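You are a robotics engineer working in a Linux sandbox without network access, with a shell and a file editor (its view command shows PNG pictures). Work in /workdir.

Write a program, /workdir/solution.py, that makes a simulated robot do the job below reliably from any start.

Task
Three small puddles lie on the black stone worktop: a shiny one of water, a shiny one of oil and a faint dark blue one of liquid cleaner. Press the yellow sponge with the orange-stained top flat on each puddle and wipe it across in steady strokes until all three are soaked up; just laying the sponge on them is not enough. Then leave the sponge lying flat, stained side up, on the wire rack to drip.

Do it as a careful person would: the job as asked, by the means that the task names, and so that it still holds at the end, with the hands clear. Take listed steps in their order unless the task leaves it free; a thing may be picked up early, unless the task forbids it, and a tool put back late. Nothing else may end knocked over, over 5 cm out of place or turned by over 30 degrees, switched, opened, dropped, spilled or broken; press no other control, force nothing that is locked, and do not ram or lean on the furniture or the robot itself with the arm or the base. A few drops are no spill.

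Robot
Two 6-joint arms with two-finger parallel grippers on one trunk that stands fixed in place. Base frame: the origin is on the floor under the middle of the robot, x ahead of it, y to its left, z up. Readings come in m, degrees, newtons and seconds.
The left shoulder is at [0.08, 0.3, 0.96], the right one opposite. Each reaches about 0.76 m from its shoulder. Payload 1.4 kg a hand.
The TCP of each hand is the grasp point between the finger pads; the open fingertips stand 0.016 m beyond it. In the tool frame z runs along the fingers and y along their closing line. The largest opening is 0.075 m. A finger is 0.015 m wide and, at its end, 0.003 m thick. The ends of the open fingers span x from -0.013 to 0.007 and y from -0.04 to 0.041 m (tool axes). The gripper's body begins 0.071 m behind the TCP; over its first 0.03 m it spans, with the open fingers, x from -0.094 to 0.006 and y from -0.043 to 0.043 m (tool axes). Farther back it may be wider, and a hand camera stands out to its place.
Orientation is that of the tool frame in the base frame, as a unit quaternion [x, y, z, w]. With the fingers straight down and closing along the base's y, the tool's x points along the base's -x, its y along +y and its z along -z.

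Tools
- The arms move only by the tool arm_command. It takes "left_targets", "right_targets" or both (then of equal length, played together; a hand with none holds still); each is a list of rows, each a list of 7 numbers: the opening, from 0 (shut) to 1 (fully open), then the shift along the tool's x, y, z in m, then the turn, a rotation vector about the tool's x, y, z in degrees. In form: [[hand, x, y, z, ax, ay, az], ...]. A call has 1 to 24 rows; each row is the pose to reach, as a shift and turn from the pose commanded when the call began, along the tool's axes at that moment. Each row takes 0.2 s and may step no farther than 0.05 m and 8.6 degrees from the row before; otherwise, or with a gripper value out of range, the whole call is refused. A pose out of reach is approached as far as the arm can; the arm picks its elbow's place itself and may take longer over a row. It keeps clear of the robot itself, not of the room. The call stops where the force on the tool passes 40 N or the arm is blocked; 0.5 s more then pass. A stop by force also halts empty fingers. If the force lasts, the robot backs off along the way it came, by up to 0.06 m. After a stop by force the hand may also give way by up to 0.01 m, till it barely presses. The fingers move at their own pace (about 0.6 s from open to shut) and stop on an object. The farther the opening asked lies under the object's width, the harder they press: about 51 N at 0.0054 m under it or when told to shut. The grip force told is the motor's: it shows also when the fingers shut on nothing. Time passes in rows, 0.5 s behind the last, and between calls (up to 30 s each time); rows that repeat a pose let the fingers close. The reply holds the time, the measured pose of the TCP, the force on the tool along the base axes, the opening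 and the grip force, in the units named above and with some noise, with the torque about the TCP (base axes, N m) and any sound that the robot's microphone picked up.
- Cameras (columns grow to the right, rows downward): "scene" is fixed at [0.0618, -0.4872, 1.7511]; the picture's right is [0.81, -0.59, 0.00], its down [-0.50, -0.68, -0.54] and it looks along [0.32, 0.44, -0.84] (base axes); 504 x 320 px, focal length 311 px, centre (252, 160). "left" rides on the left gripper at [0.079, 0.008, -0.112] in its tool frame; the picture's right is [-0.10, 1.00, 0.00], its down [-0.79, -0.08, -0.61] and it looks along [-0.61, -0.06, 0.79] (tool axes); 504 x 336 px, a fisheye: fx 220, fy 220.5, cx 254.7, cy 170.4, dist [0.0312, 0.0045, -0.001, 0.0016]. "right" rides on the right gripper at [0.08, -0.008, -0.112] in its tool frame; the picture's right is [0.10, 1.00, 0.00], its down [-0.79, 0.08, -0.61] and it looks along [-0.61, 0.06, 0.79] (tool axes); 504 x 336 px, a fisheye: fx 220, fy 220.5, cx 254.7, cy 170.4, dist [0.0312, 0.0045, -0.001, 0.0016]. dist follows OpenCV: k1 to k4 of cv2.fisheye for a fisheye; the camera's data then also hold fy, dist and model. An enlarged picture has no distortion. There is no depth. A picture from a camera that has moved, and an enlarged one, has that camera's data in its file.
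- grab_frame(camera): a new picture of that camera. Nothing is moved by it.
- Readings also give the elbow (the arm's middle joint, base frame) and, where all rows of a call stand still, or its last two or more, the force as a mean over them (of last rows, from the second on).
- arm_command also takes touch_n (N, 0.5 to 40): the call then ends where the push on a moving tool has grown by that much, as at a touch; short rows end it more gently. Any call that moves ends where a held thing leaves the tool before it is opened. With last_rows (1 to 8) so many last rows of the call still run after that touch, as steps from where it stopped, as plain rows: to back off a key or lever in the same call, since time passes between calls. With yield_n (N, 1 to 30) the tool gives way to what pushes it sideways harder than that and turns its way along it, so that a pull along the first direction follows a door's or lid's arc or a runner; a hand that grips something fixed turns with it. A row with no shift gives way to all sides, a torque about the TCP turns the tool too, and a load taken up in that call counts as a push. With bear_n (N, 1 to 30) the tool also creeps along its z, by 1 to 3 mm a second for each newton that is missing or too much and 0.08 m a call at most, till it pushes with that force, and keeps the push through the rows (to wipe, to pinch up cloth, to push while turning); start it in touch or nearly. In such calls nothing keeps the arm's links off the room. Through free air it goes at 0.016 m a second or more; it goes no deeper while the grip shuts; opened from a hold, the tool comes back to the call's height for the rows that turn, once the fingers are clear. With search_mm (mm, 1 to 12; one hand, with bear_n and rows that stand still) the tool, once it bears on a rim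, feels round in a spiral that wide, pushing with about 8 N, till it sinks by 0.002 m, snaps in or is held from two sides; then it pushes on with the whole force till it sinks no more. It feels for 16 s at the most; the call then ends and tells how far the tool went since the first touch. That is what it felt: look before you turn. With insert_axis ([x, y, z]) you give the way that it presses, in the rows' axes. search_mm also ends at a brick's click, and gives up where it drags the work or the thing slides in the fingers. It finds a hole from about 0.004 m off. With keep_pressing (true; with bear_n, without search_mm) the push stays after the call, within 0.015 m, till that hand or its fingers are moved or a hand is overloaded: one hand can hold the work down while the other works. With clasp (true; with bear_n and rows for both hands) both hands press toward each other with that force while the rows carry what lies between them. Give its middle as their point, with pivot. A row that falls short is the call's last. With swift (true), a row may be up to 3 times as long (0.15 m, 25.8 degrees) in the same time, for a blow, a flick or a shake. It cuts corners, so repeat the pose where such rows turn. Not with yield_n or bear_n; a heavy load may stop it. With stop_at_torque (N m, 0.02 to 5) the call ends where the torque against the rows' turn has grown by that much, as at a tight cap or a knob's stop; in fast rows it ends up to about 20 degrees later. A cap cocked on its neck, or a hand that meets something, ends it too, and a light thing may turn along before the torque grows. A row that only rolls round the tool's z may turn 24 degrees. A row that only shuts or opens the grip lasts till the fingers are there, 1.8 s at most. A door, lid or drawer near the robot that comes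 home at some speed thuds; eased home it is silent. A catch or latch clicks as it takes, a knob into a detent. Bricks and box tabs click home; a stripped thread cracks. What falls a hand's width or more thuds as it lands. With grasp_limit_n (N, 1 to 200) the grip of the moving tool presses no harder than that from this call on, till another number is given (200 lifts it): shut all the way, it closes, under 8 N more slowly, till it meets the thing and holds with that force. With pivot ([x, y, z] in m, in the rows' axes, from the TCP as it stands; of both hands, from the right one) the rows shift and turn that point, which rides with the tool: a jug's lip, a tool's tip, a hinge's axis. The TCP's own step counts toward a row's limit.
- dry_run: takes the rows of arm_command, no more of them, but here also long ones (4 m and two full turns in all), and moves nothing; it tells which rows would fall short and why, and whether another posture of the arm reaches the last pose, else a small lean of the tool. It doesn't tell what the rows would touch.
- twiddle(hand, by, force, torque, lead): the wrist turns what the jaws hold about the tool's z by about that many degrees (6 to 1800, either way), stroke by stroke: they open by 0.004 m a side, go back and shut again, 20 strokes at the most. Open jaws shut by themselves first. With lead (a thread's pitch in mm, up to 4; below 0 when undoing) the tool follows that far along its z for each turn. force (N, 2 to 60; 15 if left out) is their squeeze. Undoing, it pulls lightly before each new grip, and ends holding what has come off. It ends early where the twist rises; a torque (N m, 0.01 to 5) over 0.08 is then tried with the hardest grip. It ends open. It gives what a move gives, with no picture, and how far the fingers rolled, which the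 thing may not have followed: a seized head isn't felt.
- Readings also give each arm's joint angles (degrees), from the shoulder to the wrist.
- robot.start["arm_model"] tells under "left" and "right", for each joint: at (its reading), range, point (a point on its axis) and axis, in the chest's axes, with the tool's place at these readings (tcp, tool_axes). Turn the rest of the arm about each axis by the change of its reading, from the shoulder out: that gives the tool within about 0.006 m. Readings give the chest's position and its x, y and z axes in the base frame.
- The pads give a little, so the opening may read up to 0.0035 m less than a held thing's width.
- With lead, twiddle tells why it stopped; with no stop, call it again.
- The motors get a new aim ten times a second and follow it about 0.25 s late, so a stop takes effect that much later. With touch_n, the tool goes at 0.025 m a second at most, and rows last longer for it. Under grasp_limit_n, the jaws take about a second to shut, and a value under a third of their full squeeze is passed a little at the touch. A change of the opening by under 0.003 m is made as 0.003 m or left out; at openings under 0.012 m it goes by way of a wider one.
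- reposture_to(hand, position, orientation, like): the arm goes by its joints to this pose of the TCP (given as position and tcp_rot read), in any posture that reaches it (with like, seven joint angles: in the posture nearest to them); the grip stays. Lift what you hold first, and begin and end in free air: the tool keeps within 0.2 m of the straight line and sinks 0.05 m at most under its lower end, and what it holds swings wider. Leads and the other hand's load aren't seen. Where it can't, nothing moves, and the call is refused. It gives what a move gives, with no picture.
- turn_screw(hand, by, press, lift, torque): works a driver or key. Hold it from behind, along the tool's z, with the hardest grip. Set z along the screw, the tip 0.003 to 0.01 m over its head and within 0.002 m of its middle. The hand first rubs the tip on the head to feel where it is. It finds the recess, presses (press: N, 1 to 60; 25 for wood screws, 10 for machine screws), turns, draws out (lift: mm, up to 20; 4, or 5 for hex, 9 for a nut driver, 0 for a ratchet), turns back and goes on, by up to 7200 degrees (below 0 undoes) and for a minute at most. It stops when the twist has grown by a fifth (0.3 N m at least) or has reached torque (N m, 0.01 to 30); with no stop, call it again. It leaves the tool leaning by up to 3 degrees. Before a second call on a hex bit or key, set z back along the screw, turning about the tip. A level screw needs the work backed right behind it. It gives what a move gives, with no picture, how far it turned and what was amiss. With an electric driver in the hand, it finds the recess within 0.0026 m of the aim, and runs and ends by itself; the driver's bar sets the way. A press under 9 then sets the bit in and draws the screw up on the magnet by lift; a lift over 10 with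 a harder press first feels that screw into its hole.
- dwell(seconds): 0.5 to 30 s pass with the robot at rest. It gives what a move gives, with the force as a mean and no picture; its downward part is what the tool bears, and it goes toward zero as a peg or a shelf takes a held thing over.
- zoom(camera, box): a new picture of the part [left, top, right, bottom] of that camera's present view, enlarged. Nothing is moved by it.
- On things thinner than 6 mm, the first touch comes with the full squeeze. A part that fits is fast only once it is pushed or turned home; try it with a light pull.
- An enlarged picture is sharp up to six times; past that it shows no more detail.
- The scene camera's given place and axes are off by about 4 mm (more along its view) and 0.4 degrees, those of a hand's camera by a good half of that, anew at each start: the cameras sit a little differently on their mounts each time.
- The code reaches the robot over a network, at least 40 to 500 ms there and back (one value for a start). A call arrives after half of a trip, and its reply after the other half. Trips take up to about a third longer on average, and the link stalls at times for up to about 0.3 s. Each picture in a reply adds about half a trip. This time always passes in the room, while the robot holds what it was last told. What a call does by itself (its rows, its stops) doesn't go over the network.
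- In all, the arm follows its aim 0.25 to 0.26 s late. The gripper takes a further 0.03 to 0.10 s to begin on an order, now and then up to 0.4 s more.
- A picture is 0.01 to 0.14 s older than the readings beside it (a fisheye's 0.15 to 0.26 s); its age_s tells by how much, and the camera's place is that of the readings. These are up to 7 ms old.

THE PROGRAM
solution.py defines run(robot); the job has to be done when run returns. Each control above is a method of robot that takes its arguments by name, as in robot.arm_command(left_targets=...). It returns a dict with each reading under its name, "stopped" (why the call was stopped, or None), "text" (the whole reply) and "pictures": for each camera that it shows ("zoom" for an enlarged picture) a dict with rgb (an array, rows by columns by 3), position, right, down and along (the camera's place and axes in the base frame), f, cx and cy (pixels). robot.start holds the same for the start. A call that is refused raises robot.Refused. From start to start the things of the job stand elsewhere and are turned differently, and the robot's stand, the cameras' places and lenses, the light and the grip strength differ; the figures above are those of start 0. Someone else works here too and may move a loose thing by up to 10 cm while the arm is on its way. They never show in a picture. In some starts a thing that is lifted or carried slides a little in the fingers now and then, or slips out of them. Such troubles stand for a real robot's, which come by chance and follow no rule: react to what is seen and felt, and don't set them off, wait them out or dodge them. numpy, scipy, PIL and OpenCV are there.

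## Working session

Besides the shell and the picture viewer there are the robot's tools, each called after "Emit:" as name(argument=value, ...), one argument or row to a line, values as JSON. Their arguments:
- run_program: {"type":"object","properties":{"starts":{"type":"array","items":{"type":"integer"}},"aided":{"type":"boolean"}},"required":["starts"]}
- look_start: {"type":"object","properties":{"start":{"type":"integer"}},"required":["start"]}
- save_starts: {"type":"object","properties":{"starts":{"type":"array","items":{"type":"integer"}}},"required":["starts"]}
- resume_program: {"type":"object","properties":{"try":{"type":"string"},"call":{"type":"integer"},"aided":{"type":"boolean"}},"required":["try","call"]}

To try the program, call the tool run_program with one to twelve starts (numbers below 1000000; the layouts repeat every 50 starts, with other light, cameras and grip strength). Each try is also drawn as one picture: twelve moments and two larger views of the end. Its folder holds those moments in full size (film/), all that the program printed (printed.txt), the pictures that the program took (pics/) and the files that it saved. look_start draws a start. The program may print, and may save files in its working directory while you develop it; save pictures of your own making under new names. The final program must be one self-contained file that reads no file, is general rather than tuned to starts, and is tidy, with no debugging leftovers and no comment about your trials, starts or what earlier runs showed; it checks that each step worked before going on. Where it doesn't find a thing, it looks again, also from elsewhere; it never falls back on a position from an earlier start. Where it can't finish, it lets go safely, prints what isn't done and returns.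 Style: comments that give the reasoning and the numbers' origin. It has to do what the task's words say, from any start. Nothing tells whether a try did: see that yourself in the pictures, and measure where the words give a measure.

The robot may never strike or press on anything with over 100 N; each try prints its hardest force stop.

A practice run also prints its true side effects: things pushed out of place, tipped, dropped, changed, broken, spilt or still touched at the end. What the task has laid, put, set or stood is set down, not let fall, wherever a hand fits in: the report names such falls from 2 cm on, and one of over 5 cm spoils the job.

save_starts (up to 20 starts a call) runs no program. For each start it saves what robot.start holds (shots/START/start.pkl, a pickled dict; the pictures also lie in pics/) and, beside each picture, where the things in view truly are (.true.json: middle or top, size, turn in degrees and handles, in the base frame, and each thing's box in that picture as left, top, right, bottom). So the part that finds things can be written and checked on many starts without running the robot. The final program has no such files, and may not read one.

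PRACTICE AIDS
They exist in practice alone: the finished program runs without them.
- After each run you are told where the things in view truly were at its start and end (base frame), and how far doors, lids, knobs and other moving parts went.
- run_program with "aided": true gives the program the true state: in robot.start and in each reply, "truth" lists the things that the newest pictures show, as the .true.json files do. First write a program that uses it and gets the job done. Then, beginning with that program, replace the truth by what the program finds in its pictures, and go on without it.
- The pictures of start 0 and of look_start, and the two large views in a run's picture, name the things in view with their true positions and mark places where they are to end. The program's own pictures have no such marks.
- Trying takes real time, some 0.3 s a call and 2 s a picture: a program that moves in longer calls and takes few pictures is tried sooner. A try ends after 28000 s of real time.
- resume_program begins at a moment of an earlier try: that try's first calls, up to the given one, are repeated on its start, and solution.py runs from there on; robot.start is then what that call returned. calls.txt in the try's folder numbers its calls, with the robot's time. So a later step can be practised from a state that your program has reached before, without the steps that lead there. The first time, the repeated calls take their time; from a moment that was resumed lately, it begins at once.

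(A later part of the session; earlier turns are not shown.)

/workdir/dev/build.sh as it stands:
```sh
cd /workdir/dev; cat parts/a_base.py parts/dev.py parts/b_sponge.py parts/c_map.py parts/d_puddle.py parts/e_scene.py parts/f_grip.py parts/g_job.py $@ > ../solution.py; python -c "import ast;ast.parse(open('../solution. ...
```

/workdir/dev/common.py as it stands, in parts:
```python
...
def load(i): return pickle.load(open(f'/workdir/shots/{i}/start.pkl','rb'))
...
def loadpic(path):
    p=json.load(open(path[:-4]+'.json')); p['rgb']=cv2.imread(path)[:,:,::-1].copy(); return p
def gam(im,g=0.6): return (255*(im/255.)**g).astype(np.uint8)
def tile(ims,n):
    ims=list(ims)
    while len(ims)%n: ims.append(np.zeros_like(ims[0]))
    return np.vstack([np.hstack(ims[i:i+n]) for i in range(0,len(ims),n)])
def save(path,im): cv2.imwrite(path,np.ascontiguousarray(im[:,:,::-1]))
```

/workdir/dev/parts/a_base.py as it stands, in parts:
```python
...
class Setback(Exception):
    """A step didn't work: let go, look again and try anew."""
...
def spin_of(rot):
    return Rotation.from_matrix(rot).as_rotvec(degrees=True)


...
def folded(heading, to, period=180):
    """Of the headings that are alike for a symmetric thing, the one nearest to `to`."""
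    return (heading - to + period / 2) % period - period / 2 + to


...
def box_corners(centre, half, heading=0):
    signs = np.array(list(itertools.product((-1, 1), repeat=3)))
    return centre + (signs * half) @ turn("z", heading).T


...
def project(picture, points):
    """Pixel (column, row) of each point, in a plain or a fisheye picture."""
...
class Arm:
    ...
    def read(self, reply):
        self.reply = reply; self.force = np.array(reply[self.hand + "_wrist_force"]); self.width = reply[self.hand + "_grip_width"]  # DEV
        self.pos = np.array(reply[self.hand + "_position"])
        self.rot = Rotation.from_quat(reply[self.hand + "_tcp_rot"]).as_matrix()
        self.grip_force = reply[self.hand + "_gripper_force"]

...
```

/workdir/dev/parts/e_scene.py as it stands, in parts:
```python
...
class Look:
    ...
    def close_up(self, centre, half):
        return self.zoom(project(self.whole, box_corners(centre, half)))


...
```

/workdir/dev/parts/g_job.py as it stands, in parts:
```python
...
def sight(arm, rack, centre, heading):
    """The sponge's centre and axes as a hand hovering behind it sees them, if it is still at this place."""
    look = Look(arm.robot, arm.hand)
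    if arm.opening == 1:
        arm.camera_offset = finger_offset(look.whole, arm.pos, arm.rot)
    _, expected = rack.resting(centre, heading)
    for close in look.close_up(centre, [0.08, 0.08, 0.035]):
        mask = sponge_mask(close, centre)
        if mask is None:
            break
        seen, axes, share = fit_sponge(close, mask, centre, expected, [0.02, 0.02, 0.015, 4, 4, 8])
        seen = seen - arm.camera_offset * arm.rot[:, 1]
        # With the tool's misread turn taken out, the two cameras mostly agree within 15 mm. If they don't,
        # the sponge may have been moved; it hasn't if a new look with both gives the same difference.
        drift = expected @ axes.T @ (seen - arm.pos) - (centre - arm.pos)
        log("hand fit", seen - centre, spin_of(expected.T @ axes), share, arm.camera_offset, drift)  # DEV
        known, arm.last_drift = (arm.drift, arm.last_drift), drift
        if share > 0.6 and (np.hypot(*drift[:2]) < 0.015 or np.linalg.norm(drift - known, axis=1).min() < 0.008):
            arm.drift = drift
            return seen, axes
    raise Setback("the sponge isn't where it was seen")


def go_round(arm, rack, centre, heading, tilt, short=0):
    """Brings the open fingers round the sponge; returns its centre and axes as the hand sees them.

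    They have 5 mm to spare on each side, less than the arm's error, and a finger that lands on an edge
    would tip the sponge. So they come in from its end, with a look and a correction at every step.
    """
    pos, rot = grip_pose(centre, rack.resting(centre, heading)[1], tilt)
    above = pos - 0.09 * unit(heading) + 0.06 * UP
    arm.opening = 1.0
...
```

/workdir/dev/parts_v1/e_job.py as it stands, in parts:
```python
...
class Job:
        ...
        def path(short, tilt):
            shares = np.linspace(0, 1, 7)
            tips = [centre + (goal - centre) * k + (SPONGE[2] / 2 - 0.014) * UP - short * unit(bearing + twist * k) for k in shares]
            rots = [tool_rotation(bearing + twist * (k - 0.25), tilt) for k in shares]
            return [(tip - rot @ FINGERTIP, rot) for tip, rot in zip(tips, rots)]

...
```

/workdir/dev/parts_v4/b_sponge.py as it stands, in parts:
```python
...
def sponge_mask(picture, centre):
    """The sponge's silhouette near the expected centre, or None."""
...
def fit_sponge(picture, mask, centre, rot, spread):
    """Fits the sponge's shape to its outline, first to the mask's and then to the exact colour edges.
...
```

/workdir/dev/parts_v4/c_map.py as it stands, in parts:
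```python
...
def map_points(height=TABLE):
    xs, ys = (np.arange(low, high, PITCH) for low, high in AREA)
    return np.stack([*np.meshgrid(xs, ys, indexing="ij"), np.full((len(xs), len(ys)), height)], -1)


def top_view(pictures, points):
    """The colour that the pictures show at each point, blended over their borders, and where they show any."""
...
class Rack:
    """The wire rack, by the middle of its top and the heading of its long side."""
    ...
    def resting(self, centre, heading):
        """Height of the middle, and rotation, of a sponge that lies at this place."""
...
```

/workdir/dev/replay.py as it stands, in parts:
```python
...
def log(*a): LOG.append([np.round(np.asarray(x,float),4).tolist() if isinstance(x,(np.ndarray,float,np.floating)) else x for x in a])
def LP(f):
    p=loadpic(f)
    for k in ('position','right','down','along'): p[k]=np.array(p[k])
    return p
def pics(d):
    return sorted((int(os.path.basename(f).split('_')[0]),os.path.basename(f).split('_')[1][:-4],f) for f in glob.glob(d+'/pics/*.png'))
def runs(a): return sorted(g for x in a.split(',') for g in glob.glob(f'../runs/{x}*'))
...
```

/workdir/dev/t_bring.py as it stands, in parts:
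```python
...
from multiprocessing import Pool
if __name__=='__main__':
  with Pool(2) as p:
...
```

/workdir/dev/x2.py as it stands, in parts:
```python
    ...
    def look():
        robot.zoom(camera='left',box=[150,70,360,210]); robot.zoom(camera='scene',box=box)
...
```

```bash
cd /workdir/runs/032_start317; ls pics | grep -v json | tr '\n' ' ' | cut -c1-3000; cat ../../dev/replay.py ../../dev/t_hand.py ../../dev/common.py | head -90
```

```text
000_left.png 000_right.png 000_scene.png 004_scene.png 005_zoom.png 006_zoom.png 007_zoom.png 008_zoom.png 009_zoom.png 010_zoom.png 011_zoom.png 015_right.png 016_zoom.png 017_zoom.png 020_scene.png 021_zoom.png 022_zoom.png 023_zoom.png 024_zoom.png 025_zoom.png 026_zoom.png 027_zoom.png 031_left.png 032_zoom.png 035_scene.png 036_zoom.png 037_zoom.png 038_zoom.png 039_zoom.png 040_zoom.png 041_zoom.png 042_zoom.png 046_left.png 047_zoom.png 058_scene.png 059_zoom.png 060_zoom.png 061_zoom.png 062_zoom.png 063_zoom.png 064_zoom.png 065_zoom.png 069_left.png 070_zoom.png 073_left.png 075_left.png 077_left.png 080_left.png 082_left.png 085_left.png 087_left.png 090_left.png 104_scene.png 105_zoom.png 106_zoom.png 107_zoom.png 108_zoom.png 109_zoom.png 110_zoom.png 111_zoom.png 115_right.png 116_zoom.png 121_scene.png 122_zoom.png 123_zoom.png 124_zoom.png 125_zoom.png 126_zoom.png 127_zoom.png 128_zoom.png 132_right.png 133_zoom.png 135_right.png 138_right.png 140_right.png 145_scene.png 146_zoom.png 147_zoom.png 148_zoom.png 149_zoom.png 150_zoom.png 151_zoom.png 152_zoom.png 156_right.png 157_zoom.png 162_scene.png 163_zoom.png 164_zoom.png 165_zoom.png 166_zoom.png 167_zoom.png 168_zoom.png 169_zoom.png 173_right.png 174_zoom.png 178_scene.png 179_zoom.png 180_zoom.png 181_zoom.png 182_zoom.png 183_zoom.png 184_zoom.png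 185_zoom.png 189_right.png 190_zoom.png 194_scene.png 195_zoom.png 196_zoom.png 197_zoom.png 198_zoom.png 199_zoom.png 200_zoom.png 201_zoom.png 204_right.png 205_zoom.png 208_right.png 212_scene.png 213_zoom.png 214_zoom.png 215_zoom.png 216_zoom.png 217_zoom.png 218_zoom.png 219_zoom.png 222_right.png 223_zoom.png 228_scene.png 229_zoom.png 230_zoom.png 231_zoom.png 232_zoom.png 233_zoom.png 234_zoom.png 235_zoom.png 238_right.png 239_zoom.png 242_right.png 244_right.png 246_right.png 248_right.png 250_right.png 252_right.png 254_right.png 257_right.png 259_right.png 268_scene.png 269_zoom.png 270_zoom.png 271_zoom.png 272_zoom.png 273_zoom.png 274_zoom.png 275_zoom.png 278_left.png 279_zoom.png 284_scene.png 285_zoom.png 286_zoom.png 287_zoom.png 288_zoom.png 289_zoom.png 290_zoom.png 291_zoom.png 294_left.png 295_zoom.png 297_left.png 301_scene.png 302_zoom.png 303_zoom.png 304_zoom.png 305_zoom.png 306_zoom.png 307_zoom.png 308_zoom.png 311_left.png 312_zoom.png 314_left.png 317_left.png 319_left.png 321_left.png 323_left.png 325_left.png 327_left.png 329_left.png 331_left.png 334_left.png 337_left.png 339_left.png 341_left.png 343_left.png 351_scene.png 352_zoom.png 353_zoom.png 354_zoom.png 355_zoom.png 356_zoom.png 357_zoom.png 358_zoom.png 
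# offline replay of the looking steps from a run's pictures
import glob,os,pickle,sys,json,re,time
from common import loadpic,tile,save,gam
for f in ['a_base','dev','b_sponge','c_map','d_puddle','e_scene','f_grip','g_job']: exec(open(f'parts/{f}.py').read())
LOG=[]
def log(*a): LOG.append([np.round(np.asarray(x,float),4).tolist() if isinstance(x,(np.ndarray,float,np.floating)) else x for x in a])
def LP(f):
    p=loadpic(f)
    for k in ('position','right','down','along'): p[k]=np.array(p[k])
    return p
def pics(d):
    return sorted((int(os.path.basename(f).split('_')[0]),os.path.basename(f).split('_')[1][:-4],f) for f in glob.glob(d+'/pics/*.png'))
def runs(a): return sorted(g for x in a.split(',') for g in glob.glob(f'../runs/{x}*'))
def looks(d):
    """(scene tiles, scene frame, sponge zoom, [hand zoom pairs]) for every survey"""
    P=[p for p in pics(d) if p[0]>0]; out=[]
    code=''.join({'zoom':'z','scene':'s'}.get(p[1],'h') for p in P)
    old=int(os.path.basename(d)[:3])<25
    for m in re.finditer(r'(z{5,6})s*(s)(z)s*((?:hzz)*)' if old else r'(s)(z{5,6}?)s?(z)((?:hzz)*|$)(?!z)',code):
        t,s=(1,2) if old else (2,1)
        out.append(([p[2] for p in P[m.start(t):m.end(t)]],P[m.start(s)][2],P[m.start(3)][2],[[P[k+1][2],P[k+2][2]] for k in range(m.start(4),m.end(4),3)]))
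    return out
class FakeLook:
    def __init__(s,whole,close): s.whole=LP(whole); s.close=LP(close)
    def close_up(s,c,h): return [s.close]
def corr(p,e): return {**p,**{a:e.T@p[a] for a in('right','down','along')}}
def views_of(look,errors):
    tiles=[LP(f) for f in look[0]]; rack=find_rack(tiles); sp=find_sponge(FakeLook(look[1],look[2]),rack); things=[rack.corners(),sponge_corners(*sp)]
    V=[View(tiles,things)]
    for n,h in enumerate(look[3]):
        ps=[LP(f) for f in h]
        if n not in errors: errors[n]=camera_error(ps,V[0])
        V.append(View([corr(p,errors[n]) for p in ps],things))
    return V,rack,sp
from t_fit import *
import sys
from common import ortho,gam
exec(open('parts/c_map.py').read())
AREA=(0.34,0.72),(-0.28,0.10)
def N(v,lo,hi): return np.repeat(np.clip((v-lo)/(hi-lo)*255,0,255).astype(np.uint8)[...,None],3,-1)
ims=[]
for d in [f'../runs/010_start{i}' for i in sys.argv[1:]]:
    z=sorted(glob.glob(d+'/pics/*zoom.png'))
    for ps in (z[6:8],z[8:10]):
        im,ok=top_view([LP(f) for f in ps])
        L=np.log(cv2.medianBlur(im.astype(np.uint8),5)+8.); yb=cv2.GaussianBlur((L[...,0]+2*L[...,1])/3-L[...,2],(0,0),2); y0=np.median(yb[ok])
        for v in (gam(np.clip(im*1.6,0,255),0.8),N(yb-y0,-0.2,0.2)): ims.append(np.ascontiguousarray(v[::-1,::-1]))
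save('../view/a.png',tile(ims,4))
import pickle, json, numpy as np, cv2
def load(i): return pickle.load(open(f'/workdir/shots/{i}/start.pkl','rb'))
def truth(i,c='scene'): return json.load(open(f'/workdir/shots/{i}/pics/000_{c}.true.json'))['things']
def project(p, P):
    d=np.asarray(P,float)-np.asarray(p['position'])
    x=d@np.asarray(p['right']); y=d@np.asarray(p['down']); z=d@np.asarray(p['along'])
    if p.get('model')=='fisheye':
        r=np.hypot(x,y)+1e-12; th=np.arctan2(r,z); k=p['dist']
        td=th*(1+k[0]*th**2+k[1]*th**4+k[2]*th**6+k[3]*th**8)
        return p['cx']+p['f']*td*x/r, p['cy']+p['fy']*td*y/r, th<1.35
    ok=z>0.01; z=np.where(ok,z,1)
    return p['cx']+p['f']*x/z, p['cy']+p.get('fy',p['f'])*y/z, ok
def ortho(p,z=0.9,x=(0.3,0.8),y=(-0.35,0.35),res=0.001,interp=cv2.INTER_CUBIC):
    xs=np.arange(x[1],x[0],-res); ys=np.arange(y[1],y[0],-res)
    X,Y=np.meshgrid(xs,ys,indexing='ij')
    u,v,ok=project(p,np.stack([X,Y,np.full_like(X,z)],-1))
    u=np.where(ok,u,-10)
    return cv2.remap(p['rgb'],(u-0.5).astype(np.float32),(v-0.5).astype(np.float32),interp)
def loadpic(path):
    p=json.load(open(path[:-4]+'.json')); p['rgb']=cv2.imread(path)[:,:,::-1].copy(); return p
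def gam(im,g=0.6): return (255*(im/255.)**g).astype(np.uint8)
def tile(ims,n):
    ims=list(ims)
    while len(ims)%n: ims.append(np.zeros_like(ims[0]))
    return np.vstack([np.hstack(ims[i:i+n]) for i in range(0,len(ims),n)])
def save(path,im): cv2.imwrite(path,np.ascontiguousarray(im[:,:,::-1]))
```

```bash
cd /workdir/dev; cat > t_h317.py <<'E'
from replay import *
d='../runs/032_start317/pics/'
ims=[]
for n,c in [(70,[0.5856,0.0766]),(116,[0.5471,0.0565]),(133,[0.5471,0.0565]),(157,[0.5568,0.0625]),(190,[0.5568,0.0625]),(239,[0.5568,0.0625]),(279,[0.5392,0.0588]),(312,[0.5392,0.0588])]:
    p=LP(d+f'{n:03d}_zoom.png'); m=sponge_mask(p,np.r_[c,0.917])
    im=p['rgb'].copy(); cs,_=cv2.findContours(m.astype(np.uint8),cv2.RETR_EXTERNAL,cv2.CHAIN_APPROX_NONE); cv2.drawContours(im,cs,-1,(0,255,255),1)
    ims.append(cv2.resize(im,(400,360)))
save('../view/a.png',tile(ims,4))
E
python t_h317.py
```

```text
(no output)
```

View /workdir/view/a.png

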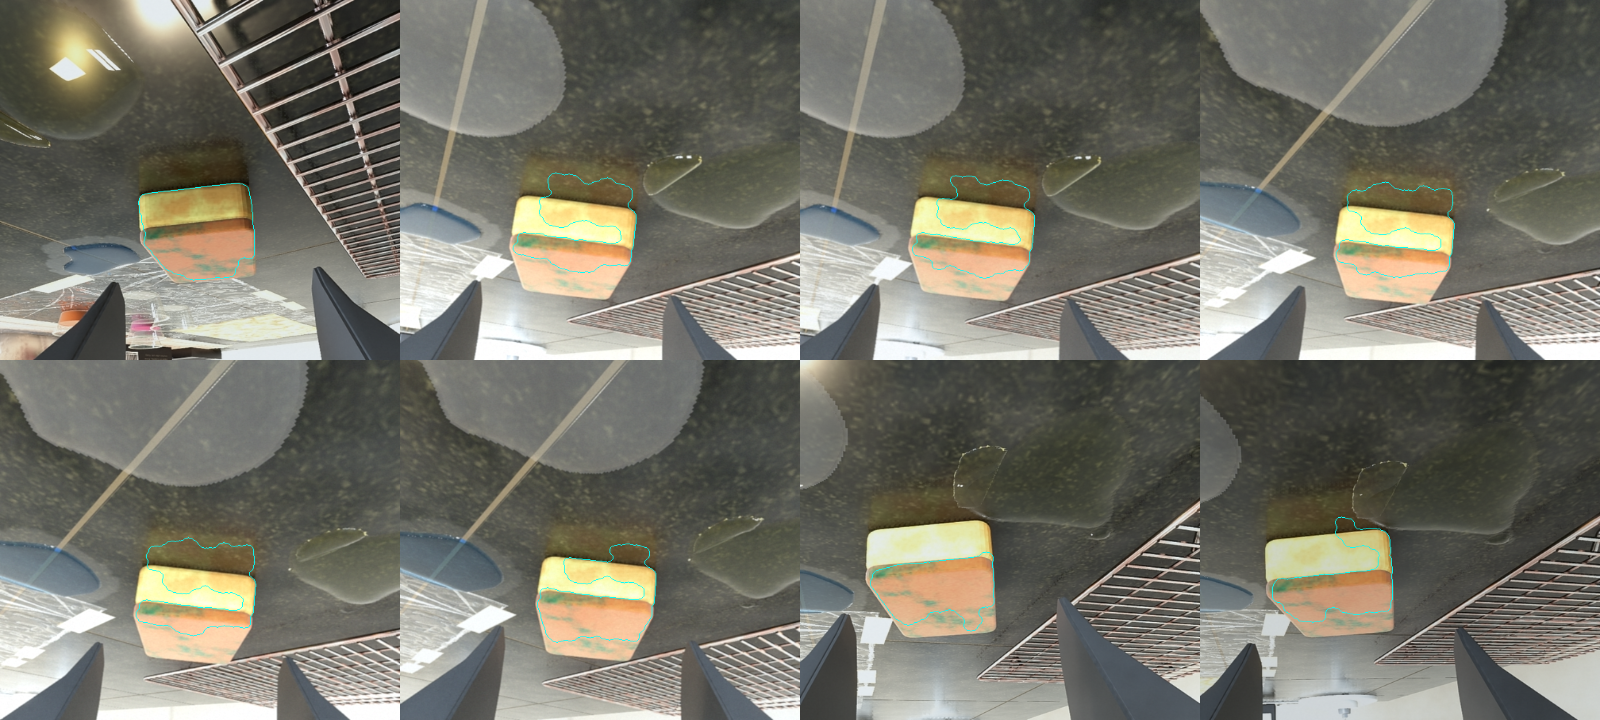

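```bash
cd /workdir/dev; cat > mk_set.py <<'E'
from replay import *
import ast
S=[]
for d in sorted(glob.glob('../runs/0*')):
    if int(os.path.basename(d)[:3])<25 or not os.path.exists(d+'/log.txt'): continue
    P=[p for p in pics(d) if p[0]>0]
    code=''.join({'zoom':'z','scene':'s'}.get(p[1],'h') for p in P)
    hz=[m.start() for m in re.finditer(r'hz(?!z)',code)]
    fits=[];last=None;best=0;rack=None
    for l in open(d+'/log.txt'):
        if l.startswith('survey'): best=0
        if l.startswith('rack [') : 
            m=re.match(r'rack (\[.*?\]) (\S+)',l); rack=(eval(m[1]),float(m[2]))
        if l.startswith('scene fit'):
            m=re.match(r'scene fit (\[.*?\]) (\S+) (\S+)',l)
            if float(m[3])>best: best=float(m[3]); last=(eval(m[1]),float(m[2]))
        if l.startswith('hand fit'): fits.append((last,rack,l.strip()))
    print(d,len(hz),len(fits))
    if len(hz)==len(fits):
        for k,f in zip(hz,fits): S.append((P[k][2],P[k+1][2],*f))
pickle.dump(S,open('sights.pkl','wb')); print(len(S))
E
python mk_set.py; python - <<'E'
import cv2,numpy as np
d='/workdir/runs/032_start317/pics/'
for n in (116,279):
    im=cv2.imread(d+f'{n}_zoom.png')[:,:,::-1]; im=cv2.resize(im,(400,360)); im=cv2.GaussianBlur(im,(0,0),2)
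    x=175 if n==116 else 130
    print(n,[(y,im[y,x].tolist()) for y in range(140,320,8)])
E
```

```text
../runs/025_start219 4 4
../runs/025_start246 5 5
../runs/025_start262 2 2
../runs/026_start10 6 6
../runs/026_start27 11 11
../runs/026_start40 11 11
../runs/027_start27 9 9
../runs/027_start45 1 1
../runs/028_start117 3 3
../runs/028_start16 4 4
../runs/028_start219 2 2
../runs/028_start248 2 2
../runs/028_start40 3 3
../runs/028_start45 3 3
../runs/028_start46 3 3
../runs/028_start5 2 2
../runs/029_start109 10 10
../runs/029_start27 9 9
../runs/029_start45 22 7
../runs/031_start45 10 10
../runs/032_start305 5 5
../runs/032_start306 3 3
../runs/032_start315 3 3
../runs/032_start316 4 4
../runs/032_start317 14 14
../runs/032_start319 5 5
../runs/032_start330 5 5
../runs/032_start338 4 4
../runs/032_start340 5 5
../runs/032_start345 3 3
../runs/032_start346 5 5
../runs/032_start348 7 7
163
116 [(140, [81, 79, 68]), (148, [84, 81, 67]), (156, [87, 83, 65]), (164, [104, 96, 68]), (172, [108, 95, 63]), (180, [113, 97, 63]), (188, [105, 91, 55]), (196, [89, 80, 45]), (204, [226, 210, 128]), (212, [254, 233, 143]), (220, [254, 247, 159]), (228, [254, 254, 199]), (236, [251, 250, 201]), (244, [174, 152, 101]), (252, [233, 176, 122]), (260, [254, 197, 158]), (268, [254, 201, 162]), (276, [250, 212, 172]), (284, [218, 210, 175]), (292, [242, 214, 178]), (300, [155, 151, 141]), (308, [158, 157, 150]), (316, [174, 170, 164])]
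279 [(140, [89, 84, 52]), (148, [81, 73, 42]), (156, [79, 72, 41]), (164, [144, 142, 105]), (172, [229, 235, 197]), (180, [228, 235, 200]), (188, [228, 235, 220]), (196, [227, 233, 218]), (204, [176, 155, 105]), (212, [210, 156, 101]), (220, [227, 167, 125]), (228, [226, 168, 125]), (236, [222, 170, 128]), (244, [162, 167, 133]), (252, [199, 172, 134]), (260, [203, 179, 142]), (268, [226, 188, 153]), (276, [178, 161, 141]), (284, [122, 124, 119]), (292, [130, 135, 132]), (300, [138, 143, 141]), (308, [151, 156, 154]), (316, [163, 168, 165])]
```

```bash
cd /workdir/dev; python - <<'E'
from common import *
d='../runs/032_start317/pics/'
ims=[loadpic(d+f)['rgb'] for f in ['135_right.png','140_right.png','208_right.png','248_right.png','259_right.png','297_left.png','314_left.png','331_left.png','339_left.png']]
save('../view/a.png',tile(ims,3))
E
grep -v '^  [lr] t' ../runs/032_start317/log.txt | grep -E "  end|slid|SETBACK|gripped" | cut -c1-120
```

```text
SETBACK the sponge isn't where it was seen 
  end [0.0007, -0.0037, -0.0017] [-0.09, 0.0058, 0.0206] [0.09, 0.037, 0.059]
  end [0.0014, -0.0041, -0.0016] [-0.0839, 0.0011, 0.0082] [0.085, 0.034, 0.066]
  end [0.0002, -0.0045, -0.0005] [-0.0619, -0.0005, 0.0171] [0.113, 0.041, 0.067]
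  end [0.0013, -0.0038, -0.0006] [-0.0447, -0.0011, 0.0153] [0.112, 0.052, 0.073]
  end [0.0013, -0.0033, 0.0002] [-0.0227, -0.0024, 0.014] [0.137, 0.057, 0.075]
  end [0.0016, -0.0043, 0.0007] [0.0001, 0.0017, 0.0161] [0.148, 0.067, 0.075]
  end [0.0013, -0.0053, 0.0007] [0.0026, 0.0018, 0.0131] [0.161, 0.074, 0.077]
  end [0.0016, -0.0063, 0.0005] [0.0013, 0.0015, 0.0013] [0.164, 0.069, 0.089]
SETBACK the sponge isn't where it was seen 
  end [-0.0086, -0.008, -0.0013] [-0.0791, 0.0134, 0.0269] [0.018, 0.018, 0.023]
  end [-0.0086, -0.0092, -0.0015] [-0.0789, 0.0127, 0.0263] [0.018, 0.026, 0.024]
SETBACK the sponge isn't in front of the hand's camera 
SETBACK the sponge isn't where it was seen 
SETBACK the sponge isn't where it was seen 
SETBACK the sponge isn't where it was seen 
SETBACK the sponge isn't in front of the hand's camera 
SETBACK the sponge isn't where it was seen 
  end [-0.0049, -0.0013, -0.0019] [-0.0846, 0.0019, 0.0188] [0.068, 0.038, 0.039]
  end [-0.0056, -0.0024, -0.0028] [-0.0819, 0.0022, 0.0125] [0.071, 0.038, 0.038]
  end [-0.0037, -0.0042, -0.0037] [-0.0649, 0.0031, 0.0194] [0.073, 0.042, 0.042]
  end [-0.0049, -0.0053, -0.0034] [-0.0638, 0.0033, 0.019] [0.074, 0.045, 0.041]
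  end [-0.0049, -0.0053, -0.0032] [-0.0634, -0.0007, 0.0195] [0.071, 0.042, 0.045]
  end [-0.0033, -0.0056, -0.0046] [-0.0454, -0.0006, 0.0166] [0.088, 0.047, 0.046]
  end [-0.0033, -0.0058, -0.0054] [-0.0215, 0.0001, 0.0156] [0.102, 0.056, 0.059]
  end [-0.0018, -0.0065, -0.0064] [-0.0007, 0.0003, 0.018] [0.11, 0.07, 0.069]
  end [-0.0011, -0.0071, -0.0069] [-0.0027, 0.0005, -0.001] [0.122, 0.065, 0.065]
SETBACK the sponge isn't where it was seen 
SETBACK the sponge isn't in front of the hand's camera 
  end [-0.0042, -0.0008, -0.002] [-0.0852, 0.0003, 0.0242] [0.08, 0.035, 0.046]
  end [-0.0029, 0.0004, -0.0022] [-0.0827, -0.0029, 0.0142] [0.084, 0.038, 0.048]
  end [-0.0009, 0.0004, -0.0027] [-0.069, 0.001, 0.0131] [0.092, 0.038, 0.053]
  end [-0.0004, -0.0003, -0.003] [-0.0449, 0.0027, 0.0125] [0.096, 0.044, 0.053]
  end [0.0001, -0.0009, -0.0033] [-0.0222, -0.0014, 0.0166] [0.118, 0.054, 0.065]
  end [0.0009, -0.0015, -0.0035] [-0.0019, 0.0019, 0.0139] [0.13, 0.061, 0.084]
  end [0.0001, -0.0024, -0.0036] [0.001, -0.0013, 0.0117] [0.137, 0.061, 0.081]
  end [0.0009, -0.0023, -0.0037] [0.0008, 0.0001, -0.0003] [0.147, 0.063, 0.079]
gripped 0.0348 9.9 [0.0007, -0.0165, -0.0051]
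slid [0.0007, -0.0008, -0.0039] [0.126, 0.055, 0.066]
slid [0.0015, -0.0009, -0.0042] [0.114, 0.035, 0.061]
slid [0.0011, -0.001, -0.0039] [0.109, 0.053, 0.065]
slid [0.0007, -0.0003, -0.0044] [0.12, 0.051, 0.061]
slid [0.0023, -0.0004, -0.0043] [0.109, 0.047, 0.071]
```

View /workdir/view/a.png

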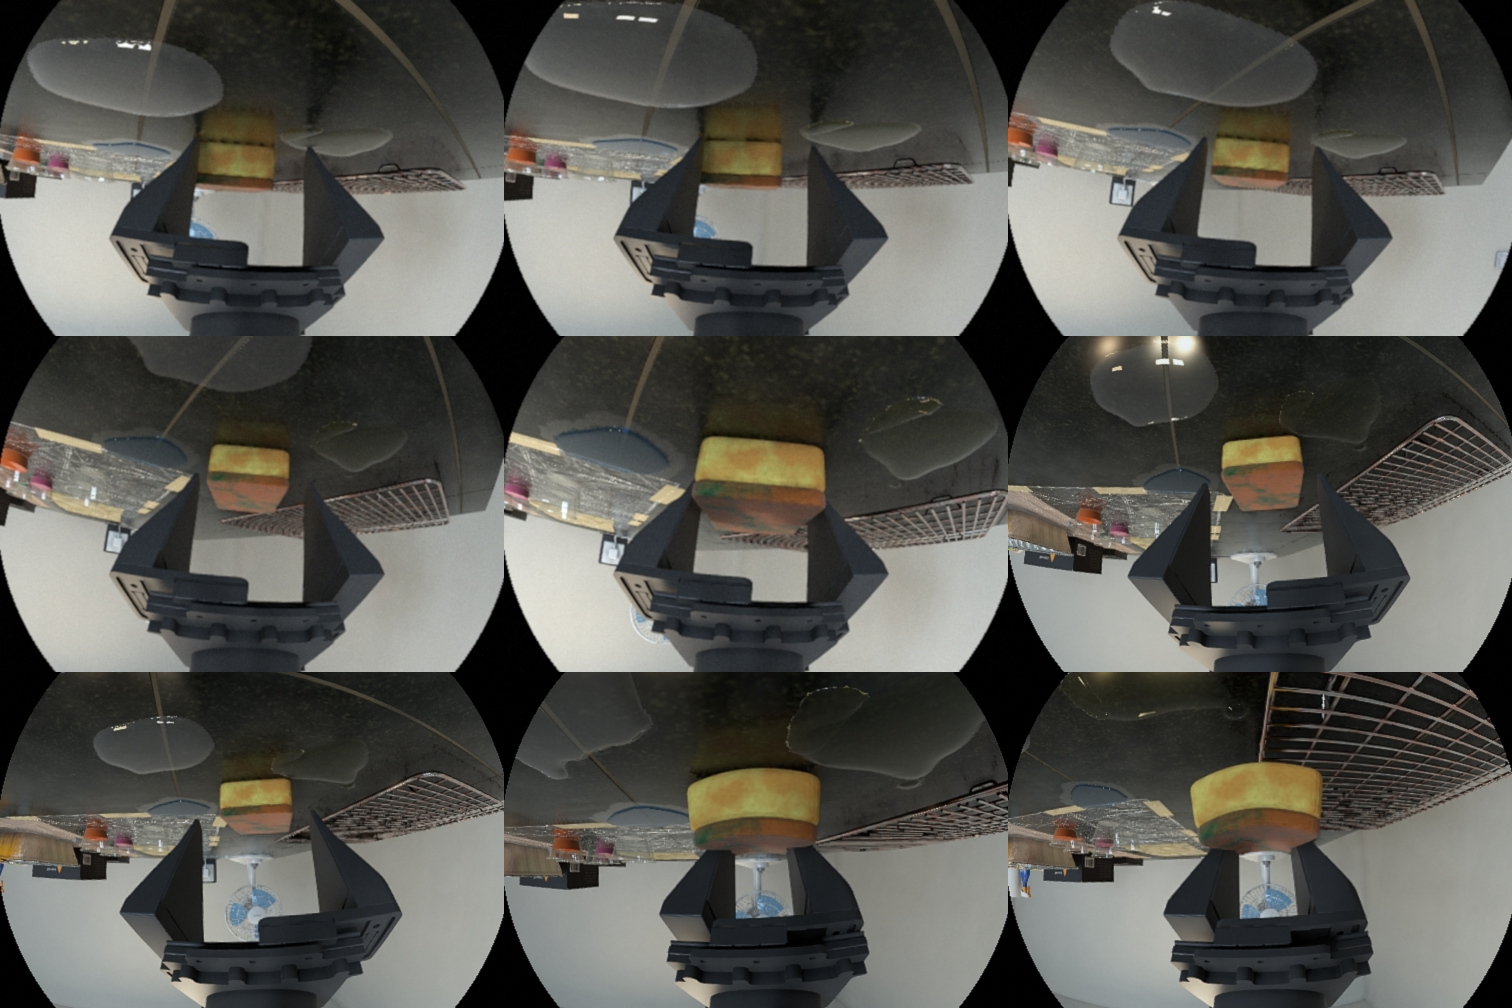

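```bash
cd /workdir/dev; cat > t_sight.py <<'E'
from replay import *
from multiprocessing import Pool
S=pickle.load(open('sights.pkl','rb'))
def crop(p,centre,half=(0.08,0.08,0.035),k=3):
    px=project(p,box_corners(centre,np.array(half))); size=p['rgb'].shape[1::-1]
    lo,hi=(np.clip(b(px,0),0,size).astype(int) for b in (np.min,np.max))
    rgb=cv2.resize(p['rgb'][lo[1]:hi[1],lo[0]:hi[0]],None,fx=k,fy=k,interpolation=cv2.INTER_CUBIC)
    return {**p,'rgb':rgb,'f':p['f']*k,'fy':p['fy']*k,'cx':(p['cx']-lo[0])*k,'cy':(p['cy']-lo[1])*k}
def one(s):
    w,z,(c,h),(rc,rh),line=s; c=np.array(c); rack=Rack(np.array(rc),rh); W=LP(w); Z=LP(z)
    hd=np.degrees(np.arctan2(W['along'][1],W['along'][0])); h=folded(h,hd)
    _,ex=rack.resting(c,h); out=[]
    for p in (Z,W,crop(W,c)):
        m=sponge_mask(p,c)
        if m is None: out.append(np.full(7,np.nan)); continue
        seen,axes,share=fit_sponge(p,m,c,ex,[0.02,0.02,0.015,4,4,8])
        out.append(np.r_[share,1000*(seen-c)@ex,spin_of(ex.T@axes)])
    return out
if __name__=='__main__':
    R=np.array(Pool(8).map(one,S)); pickle.dump(R,open('sightR.pkl','wb'))
    np.set_printoptions(precision=1,suppress=True,linewidth=200)
    for k in range(3): print(k,'share pct',np.round(100*np.nanpercentile(R[:,k,0],[0,5,10,25,50])),np.isnan(R[:,k,0]).sum())
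    good=R[:,0,0]>0.93
    for k in (1,2): d=R[good,k,1:]-R[good,0,1:]; print(k,'diff mean',np.nanmean(d,0),'sd',np.nanstd(d,0),'max',np.nanmax(abs(d),0))
    for s,r in zip(S,R):
        if not (r[:,0]>0.87).all(): print(s[1][8:-9].replace('/pics',''),*[f'| {x[0]:.2f} {x[1:]}' for x in r])
E
nproc; time python t_sight.py
```

```text
2
0 share pct [52. 75. 84. 96. 98.] 0
1 share pct [78. 91. 92. 95. 98.] 0
2 share pct [74. 86. 92. 95. 98.] 0
1 diff mean [-1.4 -0.2  0.5  0.  -0.1  0.1] sd [0.7 0.5 0.4 0.3 0.4 0.3] max [3.2 1.9 2.5 0.9 4.  0.8]
2 diff mean [-1.4 -0.2  0.5 -0.  -0.1 -0. ] sd [0.6 0.5 0.4 0.3 0.4 0.3] max [3.2 2.2 2.3 1.  3.8 0.9]
025_start262/032 | 0.99 [-2.8 15.6 31.4  4.  -3.9 -0.4] | 0.99 [-4.4 14.9 31.7  3.6 -4.1 -0.6] | 0.78 [-4.9 15.  31.6  3.7 -3.3 -0.6]
025_start262/284 | 0.99 [-4.3 16.2 32.9  4.2 -4.1 -0.3] | 0.98 [-6.2 15.8 33.3  3.8 -4.3 -0.4] | 0.74 [-6.2 15.7 32.9  3.8 -3.6 -0.9]
026_start27/577 | 0.88 [  1.1  -1.5 -10.    7.8  13.3   0.7] | 0.95 [-1.8 -2.1 -1.6  7.5  2.5  0.2] | 0.82 [  1.1  -1.8 -10.2   7.8  12.4   1.3]
026_start40/038 | 0.53 [ 18.    6.9  -1.7  -5.2  -7.3 -10.3] | 0.86 [21.7 -1.2  1.8 -0.1  1.3  1.7] | 0.86 [21.8 -1.2  1.8 -0.1  0.9  2.2]
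026_start40/093 | 0.81 [11.7 12.2 -3.3 -0.4 -8.9  2.3] | 1.00 [13.7 12.3  2.3 -1.2  0.4  2.4] | 1.00 [13.  12.2  2.5 -1.6  0.7  2.1]
027_start27/409 | 0.85 [-3.3 -0.1 -4.1 -0.9 -0.5 -0.8] | 0.95 [-3.  -0.4 -1.6  1.4  2.8 -0.6] | 0.99 [-2.6 -0.2 -1.9  1.   2.6 -0.5]
027_start45/033 | 0.89 [-2.1  8.1 -2.   1.7  1.1 -1.4] | 0.87 [-4.5  8.7 -1.   1.5  1.3 -1.6] | 0.88 [-4.5  8.8 -1.   1.6  1.4 -1.4]
029_start109/230 | 0.87 [-3.1  3.8  1.7  3.2  1.8 -3. ] | 0.94 [-4.2  3.4  2.   3.3  1.8 -3. ] | 0.93 [-4.2  3.5  1.8  3.4  1.5 -2.9]
029_start27/183 | 0.75 [-3.5 -0.3 -2.9  1.4 -2.5 -1. ] | 0.92 [-3.5 -0.7  0.3  2.4  1.4 -1.1] | 0.90 [-3.8 -0.7  0.1  2.1  1.2 -1. ]
032_start305/376 | 0.82 [8.2 7.3 4.1 2.8 6.2 3.8] | 0.78 [ 4.9  0.6  4.3 -0.3  7.9 -5.8] | 0.77 [ 4.9  1.3  4.4 -0.1  7.7 -5. ]
032_start305/390 | 0.80 [8.3 6.5 4.1 2.1 5.9 2.4] | 0.82 [6.4 7.5 3.2 2.5 7.8 4.6] | 0.92 [ 6.8  4.8  8.6  1.6 -0.5  0.6]
032_start317/116 | 0.74 [ 18.4   9.5 -18.4   0.7  -3.9  10.1] | 0.99 [-6.8 -2.5 12.5  3.1 -1.5  1.2] | 0.99 [-7.1 -2.4 12.5  2.7 -1.3  1.2]
032_start317/133 | 0.56 [ 18.1   3.7 -11.8   1.6  -6.5   1.5] | 0.98 [-7.2 -2.4 13.   3.  -1.2  1.2] | 0.99 [-7.  -2.5 12.9  2.9 -1.3  1.3]
032_start317/157 | 0.59 [-4.5  4.6 -6.3 -1.9 -0.6 10.6] | 0.99 [-8.4 -2.5 16.   1.5 -2.   0.9] | 1.00 [-8.1 -2.7 15.8  1.4 -2.   0.7]
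032_start317/174 | 0.62 [-6.8  4.5 -7.1  2.3 -3.6  9.9] | 0.99 [-8.6 -2.5 15.9  1.5 -1.9  0.6] | 0.99 [-8.6 -2.4 15.8  1.7 -2.1  0.8]
032_start317/190 | 0.59 [ -2.1  -1.  -12.    1.5  -0.1   1.2] | 0.99 [-8.3 -2.5 15.8  1.3 -2.   0.9] | 0.98 [-8.6 -2.4 15.8  1.7 -1.9  1. ]
032_start317/205 | 0.65 [ -2.6  -1.4 -11.8   0.8   0.5   1.4] | 1.00 [-8.2 -2.8 15.8  1.5 -1.9  0.8] | 1.00 [-8.6 -2.9 15.9  1.4 -1.7  0.5]
032_start317/223 | 0.63 [-5.   3.9 -8.3  2.7 -3.3  9.1] | 0.99 [-8.1 -2.4 15.7  1.2 -2.   0.8] | 0.99 [-8.1 -2.4 15.6  1.3 -2.   0.8]
032_start317/239 | 0.84 [-7.2 -3.   9.5  1.2  5.9 -0.8] | 0.97 [-8.2 -2.5 14.4  2.  -2.   0.6] | 0.97 [-8.5 -2.5 14.5  1.6 -2.1  0.4]
032_start317/279 | 0.79 [ 22.  -11.1  -1.    0.4  12.1   0.8] | 0.97 [ -9.1 -11.8   3.    0.5   1.    1.3] | 0.98 [ -9.2 -11.9   3.    0.6   0.9   1.2]
032_start317/295 | 0.78 [ 22.8 -10.7  -0.6   0.4  12.    1. ] | 0.98 [ -8.5 -11.7   3.1   0.4   0.8   1.3] | 0.99 [ -8.9 -11.7   3.2   0.3   0.9   1.4]
032_start317/312 | 0.84 [ -7.4 -14.5  -1.6  -1.2   7.4  -2.1] | 0.95 [ -8.7 -11.8   3.1   1.4   0.8   2.5] | 0.98 [ -8.6 -12.2   2.9   0.5   0.9   1.5]
032_start330/098 | 0.99 [12.5 -4.9 23.1 -0.5 -2.9 -2.9] | 1.00 [10.6 -5.3 23.6 -0.2 -3.2 -3. ] | 0.83 [11.  -5.4 23.5  0.  -3.5 -3.2]
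032_start330/346 | 0.99 [13.  -3.1 23.6 -0.1 -3.3 -2.7] | 0.97 [11.8 -3.3 23.7  0.1 -3.5 -2.7] | 0.84 [11.7 -3.3 23.5 -0.2 -3.  -2.8]
032_start348/374 | 0.82 [ 8.3 -2.3  0.2  0.9  7.6 -3.1] | 0.98 [ 9.  -1.7  4.1  1.5  0.3 -1.5] | 0.81 [ 6.9 -2.9 -0.6  0.3  8.9 -3.5]
032_start348/391 | 0.81 [ 8.4 -2.3  0.4  0.9  7.3 -2.7] | 0.99 [ 8.6 -2.   4.3  1.5  0.5 -1.6] | 0.84 [ 6.9 -3.1 -0.7  0.5  9.1 -3.5]
real	0m17.136s
user	0m32.036s
sys	0m1.683s
```

```bash
cd /workdir/dev; cat > t_s2.py <<'E'
from replay import *
S=pickle.load(open('sights.pkl','rb')); R=pickle.load(open('sightR.pkl','rb'))
D=[]
for s,r in zip(S,R):
    m=re.findall(r'\[.*?\]',s[4]); 
    if r[0,0]>0.93: D.append(eval(m[-1]))
D=np.array(D)*1000; print(np.percentile(D,[0,2,10,50,90,98,100],axis=0).round(1))
b=R[:,:2,0].max(1); print(np.sort(b)[:12].round(2))
ims=[]
for i in np.argsort(b)[:4]:
    w,z,(c,h),(rc,rh),line=S[i]; c=np.array(c); print(w,line)
    for f in (w,z):
        p=LP(f); m=sponge_mask(p,c); im=p['rgb'].copy(); cs,_=cv2.findContours(m.astype(np.uint8),cv2.RETR_EXTERNAL,cv2.CHAIN_APPROX_NONE); cv2.drawContours(im,cs,-1,(0,255,255),1)
        if f==w: u,v=project(p,c).astype(int); im=im[max(0,v-70):v+70,u-80:u+80]
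        ims.append(cv2.resize(im,(400,350)))
save('../view/a.png',tile(ims,4))
E
python t_s2.py
```

```text
[[-11.8 -16.9  -7.4]
 [-10.4 -13.4  -6. ]
 [ -4.5  -6.2  -2.4]
 [  1.    1.6   4. ]
 [ 10.8  16.2  10.1]
 [ 15.7  22.6  17.4]
 [ 42.9  63.8  25.1]]
[0.82 0.82 0.86 0.89 0.91 0.92 0.92 0.92 0.93 0.94 0.94 0.94]
../runs/032_start305/pics/389_right.png hand fit [0.0079, 0.0072, 0.0041] [2.225, 5.8224, 2.8032] 0.8 0.0 [0.0147, -0.0001, 0.0148]
../runs/032_start305/pics/375_right.png hand fit [0.0078, 0.0077, 0.0041] [2.7785, 6.2154, 3.8134] 0.825 0.0 [0.0152, -0.0021, 0.0156]
../runs/026_start40/pics/037_right.png hand fit [0.0246, 0.0316, 0.0083] [-9.1615, -4.1887, 11.5173] 0.5 0.0 [0.022, 0.0025, -0.0115]
../runs/027_start45/pics/032_left.png hand fit [-0.0013, 0.0083, -0.002] [1.7116, 1.115, -1.4375] 0.8917 0.0 [0.0011, 0.008, 0.0007]
```

View /workdir/view/a.png

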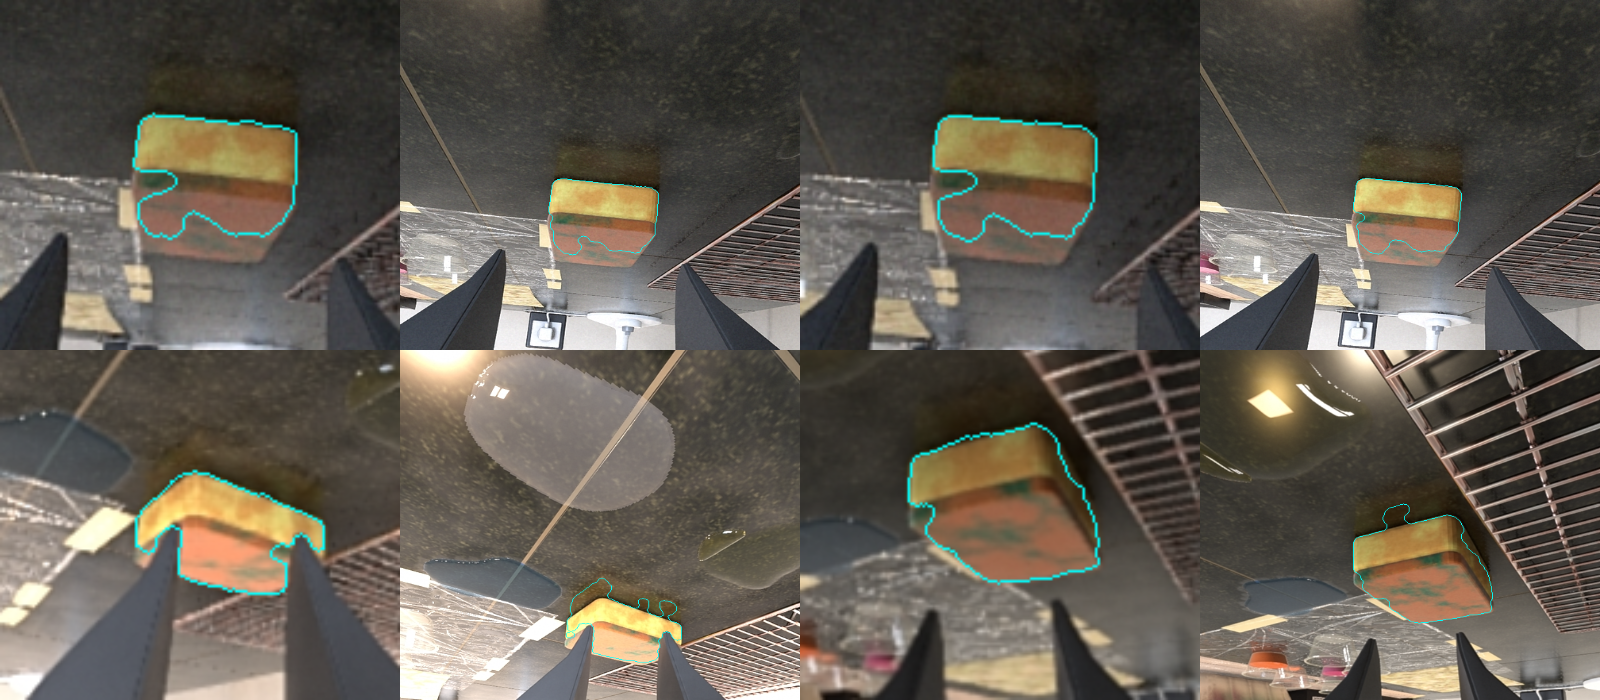

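```bash
cd /workdir/dev; python - <<'E'
def sub(f,a,b):
    s=open(f).read(); assert s.count(a)==1,(f,a,s.count(a)); open(f,'w').write(s.replace(a,b))
G='parts/g_job.py'
s=open(G).read()
a=s.index('    for close in look.close_up(centre, [0.08, 0.08, 0.035]):'); b=s.index('def go_round')
new='''    # The enlarged picture is the sharper one, but is exposed for the dark stone, which can wash the sponge out.
    pictures = [look.whole, *look.close_up(centre, [0.08, 0.08, 0.035])]
    fits = [fit_sponge(picture, mask, centre, expected, [0.02, 0.02, 0.015, 4, 4, 8])
            for picture in pictures if (mask := sponge_mask(picture, centre)) is not None]
    seen, axes, share = max(fits, key=lambda fit: fit[2], default=(centre, expected, 0))
    seen = seen - arm.camera_offset * arm.rot[:, 1]
    drift = expected @ axes.T @ (seen - arm.pos) - (centre - arm.pos)  # with the tool's misread turn taken out
    log("hand fit", seen - centre, spin_of(expected.T @ axes), [round(f[2], 2) for f in fits], arm.camera_offset, drift)  # DEV
    if share < 0.7 or drift[2] < -0.015:  # going by such a fit could run the hand into the worktop
        raise Setback("the hand's camera doesn't make out the sponge")
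    # The two cameras mostly agree within 15 mm. If they don't, the sponge may have been moved;
    # it hasn't if a new look with both gives the same difference.
    known, arm.last_drift = (arm.drift, arm.last_drift), drift
    if np.hypot(*drift[:2]) > 0.015 and np.linalg.norm(drift - known, axis=1).min() > 0.008:
        raise Setback("the sponge isn't where it was seen")
    arm.drift = drift
    return seen, axes


'''
open(G,'w').write(s[:a]+new+s[b:])
E
python --version; cat ends.py; cat t_ba.py; for d in ../runs/032*; do echo $d $(grep "scene fit" $d/log.txt | awk '{print $(NF-1)}' | sort -n | awk '$1>0.7' | head -1) $(grep "hue step" $d/log.txt | awk '{print $NF}' | sort -n | head -1); done
```

```text
Python 3.13.15
# ends.py RUNPREFIX [cols] : ortho view of the last survey of each run (puddle area + rack)
from t_fit import *
import sys,re,os
from common import gam
exec(open('parts/c_map.py').read())
ims=[]
for d in sorted(g for a in sys.argv[1].split(',') for g in glob.glob(f'../runs/{a}*')):
    z=sorted(glob.glob(d+'/pics/*zoom.png'),key=lambda f:int(os.path.basename(f).split('_')[0])); n=[int(os.path.basename(f).split('_')[0]) for f in z]
    runs=[i for i in range(len(n)-4) if n[i+4]-n[i]==4 and (i==0 or n[i]-n[i-1]>1)]
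    i=runs[-1]; fs=[f for f,k in zip(z[i:i+6],n[i:i+6]) if k-n[i]<6]
    s=int(d.split('start')[1]); T=json.load(open(f'../shots/{s%50}/pics/000_scene.true.json'))['things']; rk=[t for t in T if 'rack' in t['name']][0]['top']
    AREA=np.array([[rk[0]-0.28,rk[0]+0.1],[rk[1]-0.42,rk[1]+0.14]]); PITCH=0.001
    im,ok=top_view([LP(f) for f in fs],map_points())
    v=np.ascontiguousarray(gam(np.clip(im*1.5,0,255),0.8)[::-1,::-1])[:378,:558].copy(); cv2.putText(v,str(s),(3,14),0,0.5,(255,255,0),1); ims.append(v)
save('../view/a.png',tile(ims,int(sys.argv[2]) if len(sys.argv)>2 else 3))
# before/after top views of a run
from replay import *
ims=[]
for d in sorted(g for a in sys.argv[1].split(',') for g in glob.glob(f'../runs/{a}*')):
    L=[l for l in looks(d) if l[3]]; err={}
    for l in L:
        V,rack,sp=views_of(l,err)
        for v in V[:2]:
            a,b=((rack.centre[:2]-AREA[:,0])/PITCH).astype(int)
            im=gam(np.clip(v.rgb*1.6,0,255),0.8)[max(0,a-260):a+80,b-400:b-90][::-1,::-1]
            o=np.zeros((340,310,3),np.uint8); o[:im.shape[0],:im.shape[1]]=im
            ims.append(cv2.resize(o,None,fx=1.5,fy=1.5))
save('../view/a.png',tile(ims,4))
../runs/032_start305 0.9083 16.0549
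../runs/032_start306 0.95 7.8404
../runs/032_start315 0.9667 16.2632
../runs/032_start316 0.8083 11.589
../runs/032_start317 0.9583 9.8643
../runs/032_start319 0.9333 15.443
../runs/032_start330 0.9083 10.2214
../runs/032_start338 0.95 9.539
../runs/032_start340 0.9083 15.9622
../runs/032_start345 0.9 15.6094
../runs/032_start346 0.975 10.1423
../runs/032_start348 0.875 17.4228
```

```bash
cd /workdir/dev; cat > ends.py <<'E'
# ends.py RUNS [cols] : top view of the first and the last survey of each run
from replay import *
ims=[]
for d in runs(sys.argv[1]):
    P=[p for p in pics(d) if p[0]>0]; code=''.join({'zoom':'z','scene':'s'}.get(p[1],'h') for p in P)
    M=list(re.finditer(r's(z{5,6})',code)); s=int(d.split('start')[1])
    T=json.load(open(f'../shots/{s%50}/pics/000_scene.true.json'))['things']; rk=[t for t in T if 'rack' in t['name']][0]['top']
    AREA=np.array([[rk[0]-0.27,rk[0]+0.09],[rk[1]-0.42,rk[1]+0.14]])
    for m in ([M[0],M[-1]] if len(sys.argv)>3 else [M[-1]]):
        im,ok=top_view([LP(p[2]) for p in P[m.start(1):m.end(1)]],map_points())
        v=np.ascontiguousarray(gam(np.clip(im*1.5,0,255),0.8)[::-1,::-1])[:358,:558].copy(); cv2.putText(v,str(s),(3,14),0,0.5,(255,255,0),1); ims.append(v)
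save('../view/a.png',tile(ims,int(sys.argv[2]) if len(sys.argv)>2 else 3))
E
python ends.py 032 3
```

```text
(no output)
```

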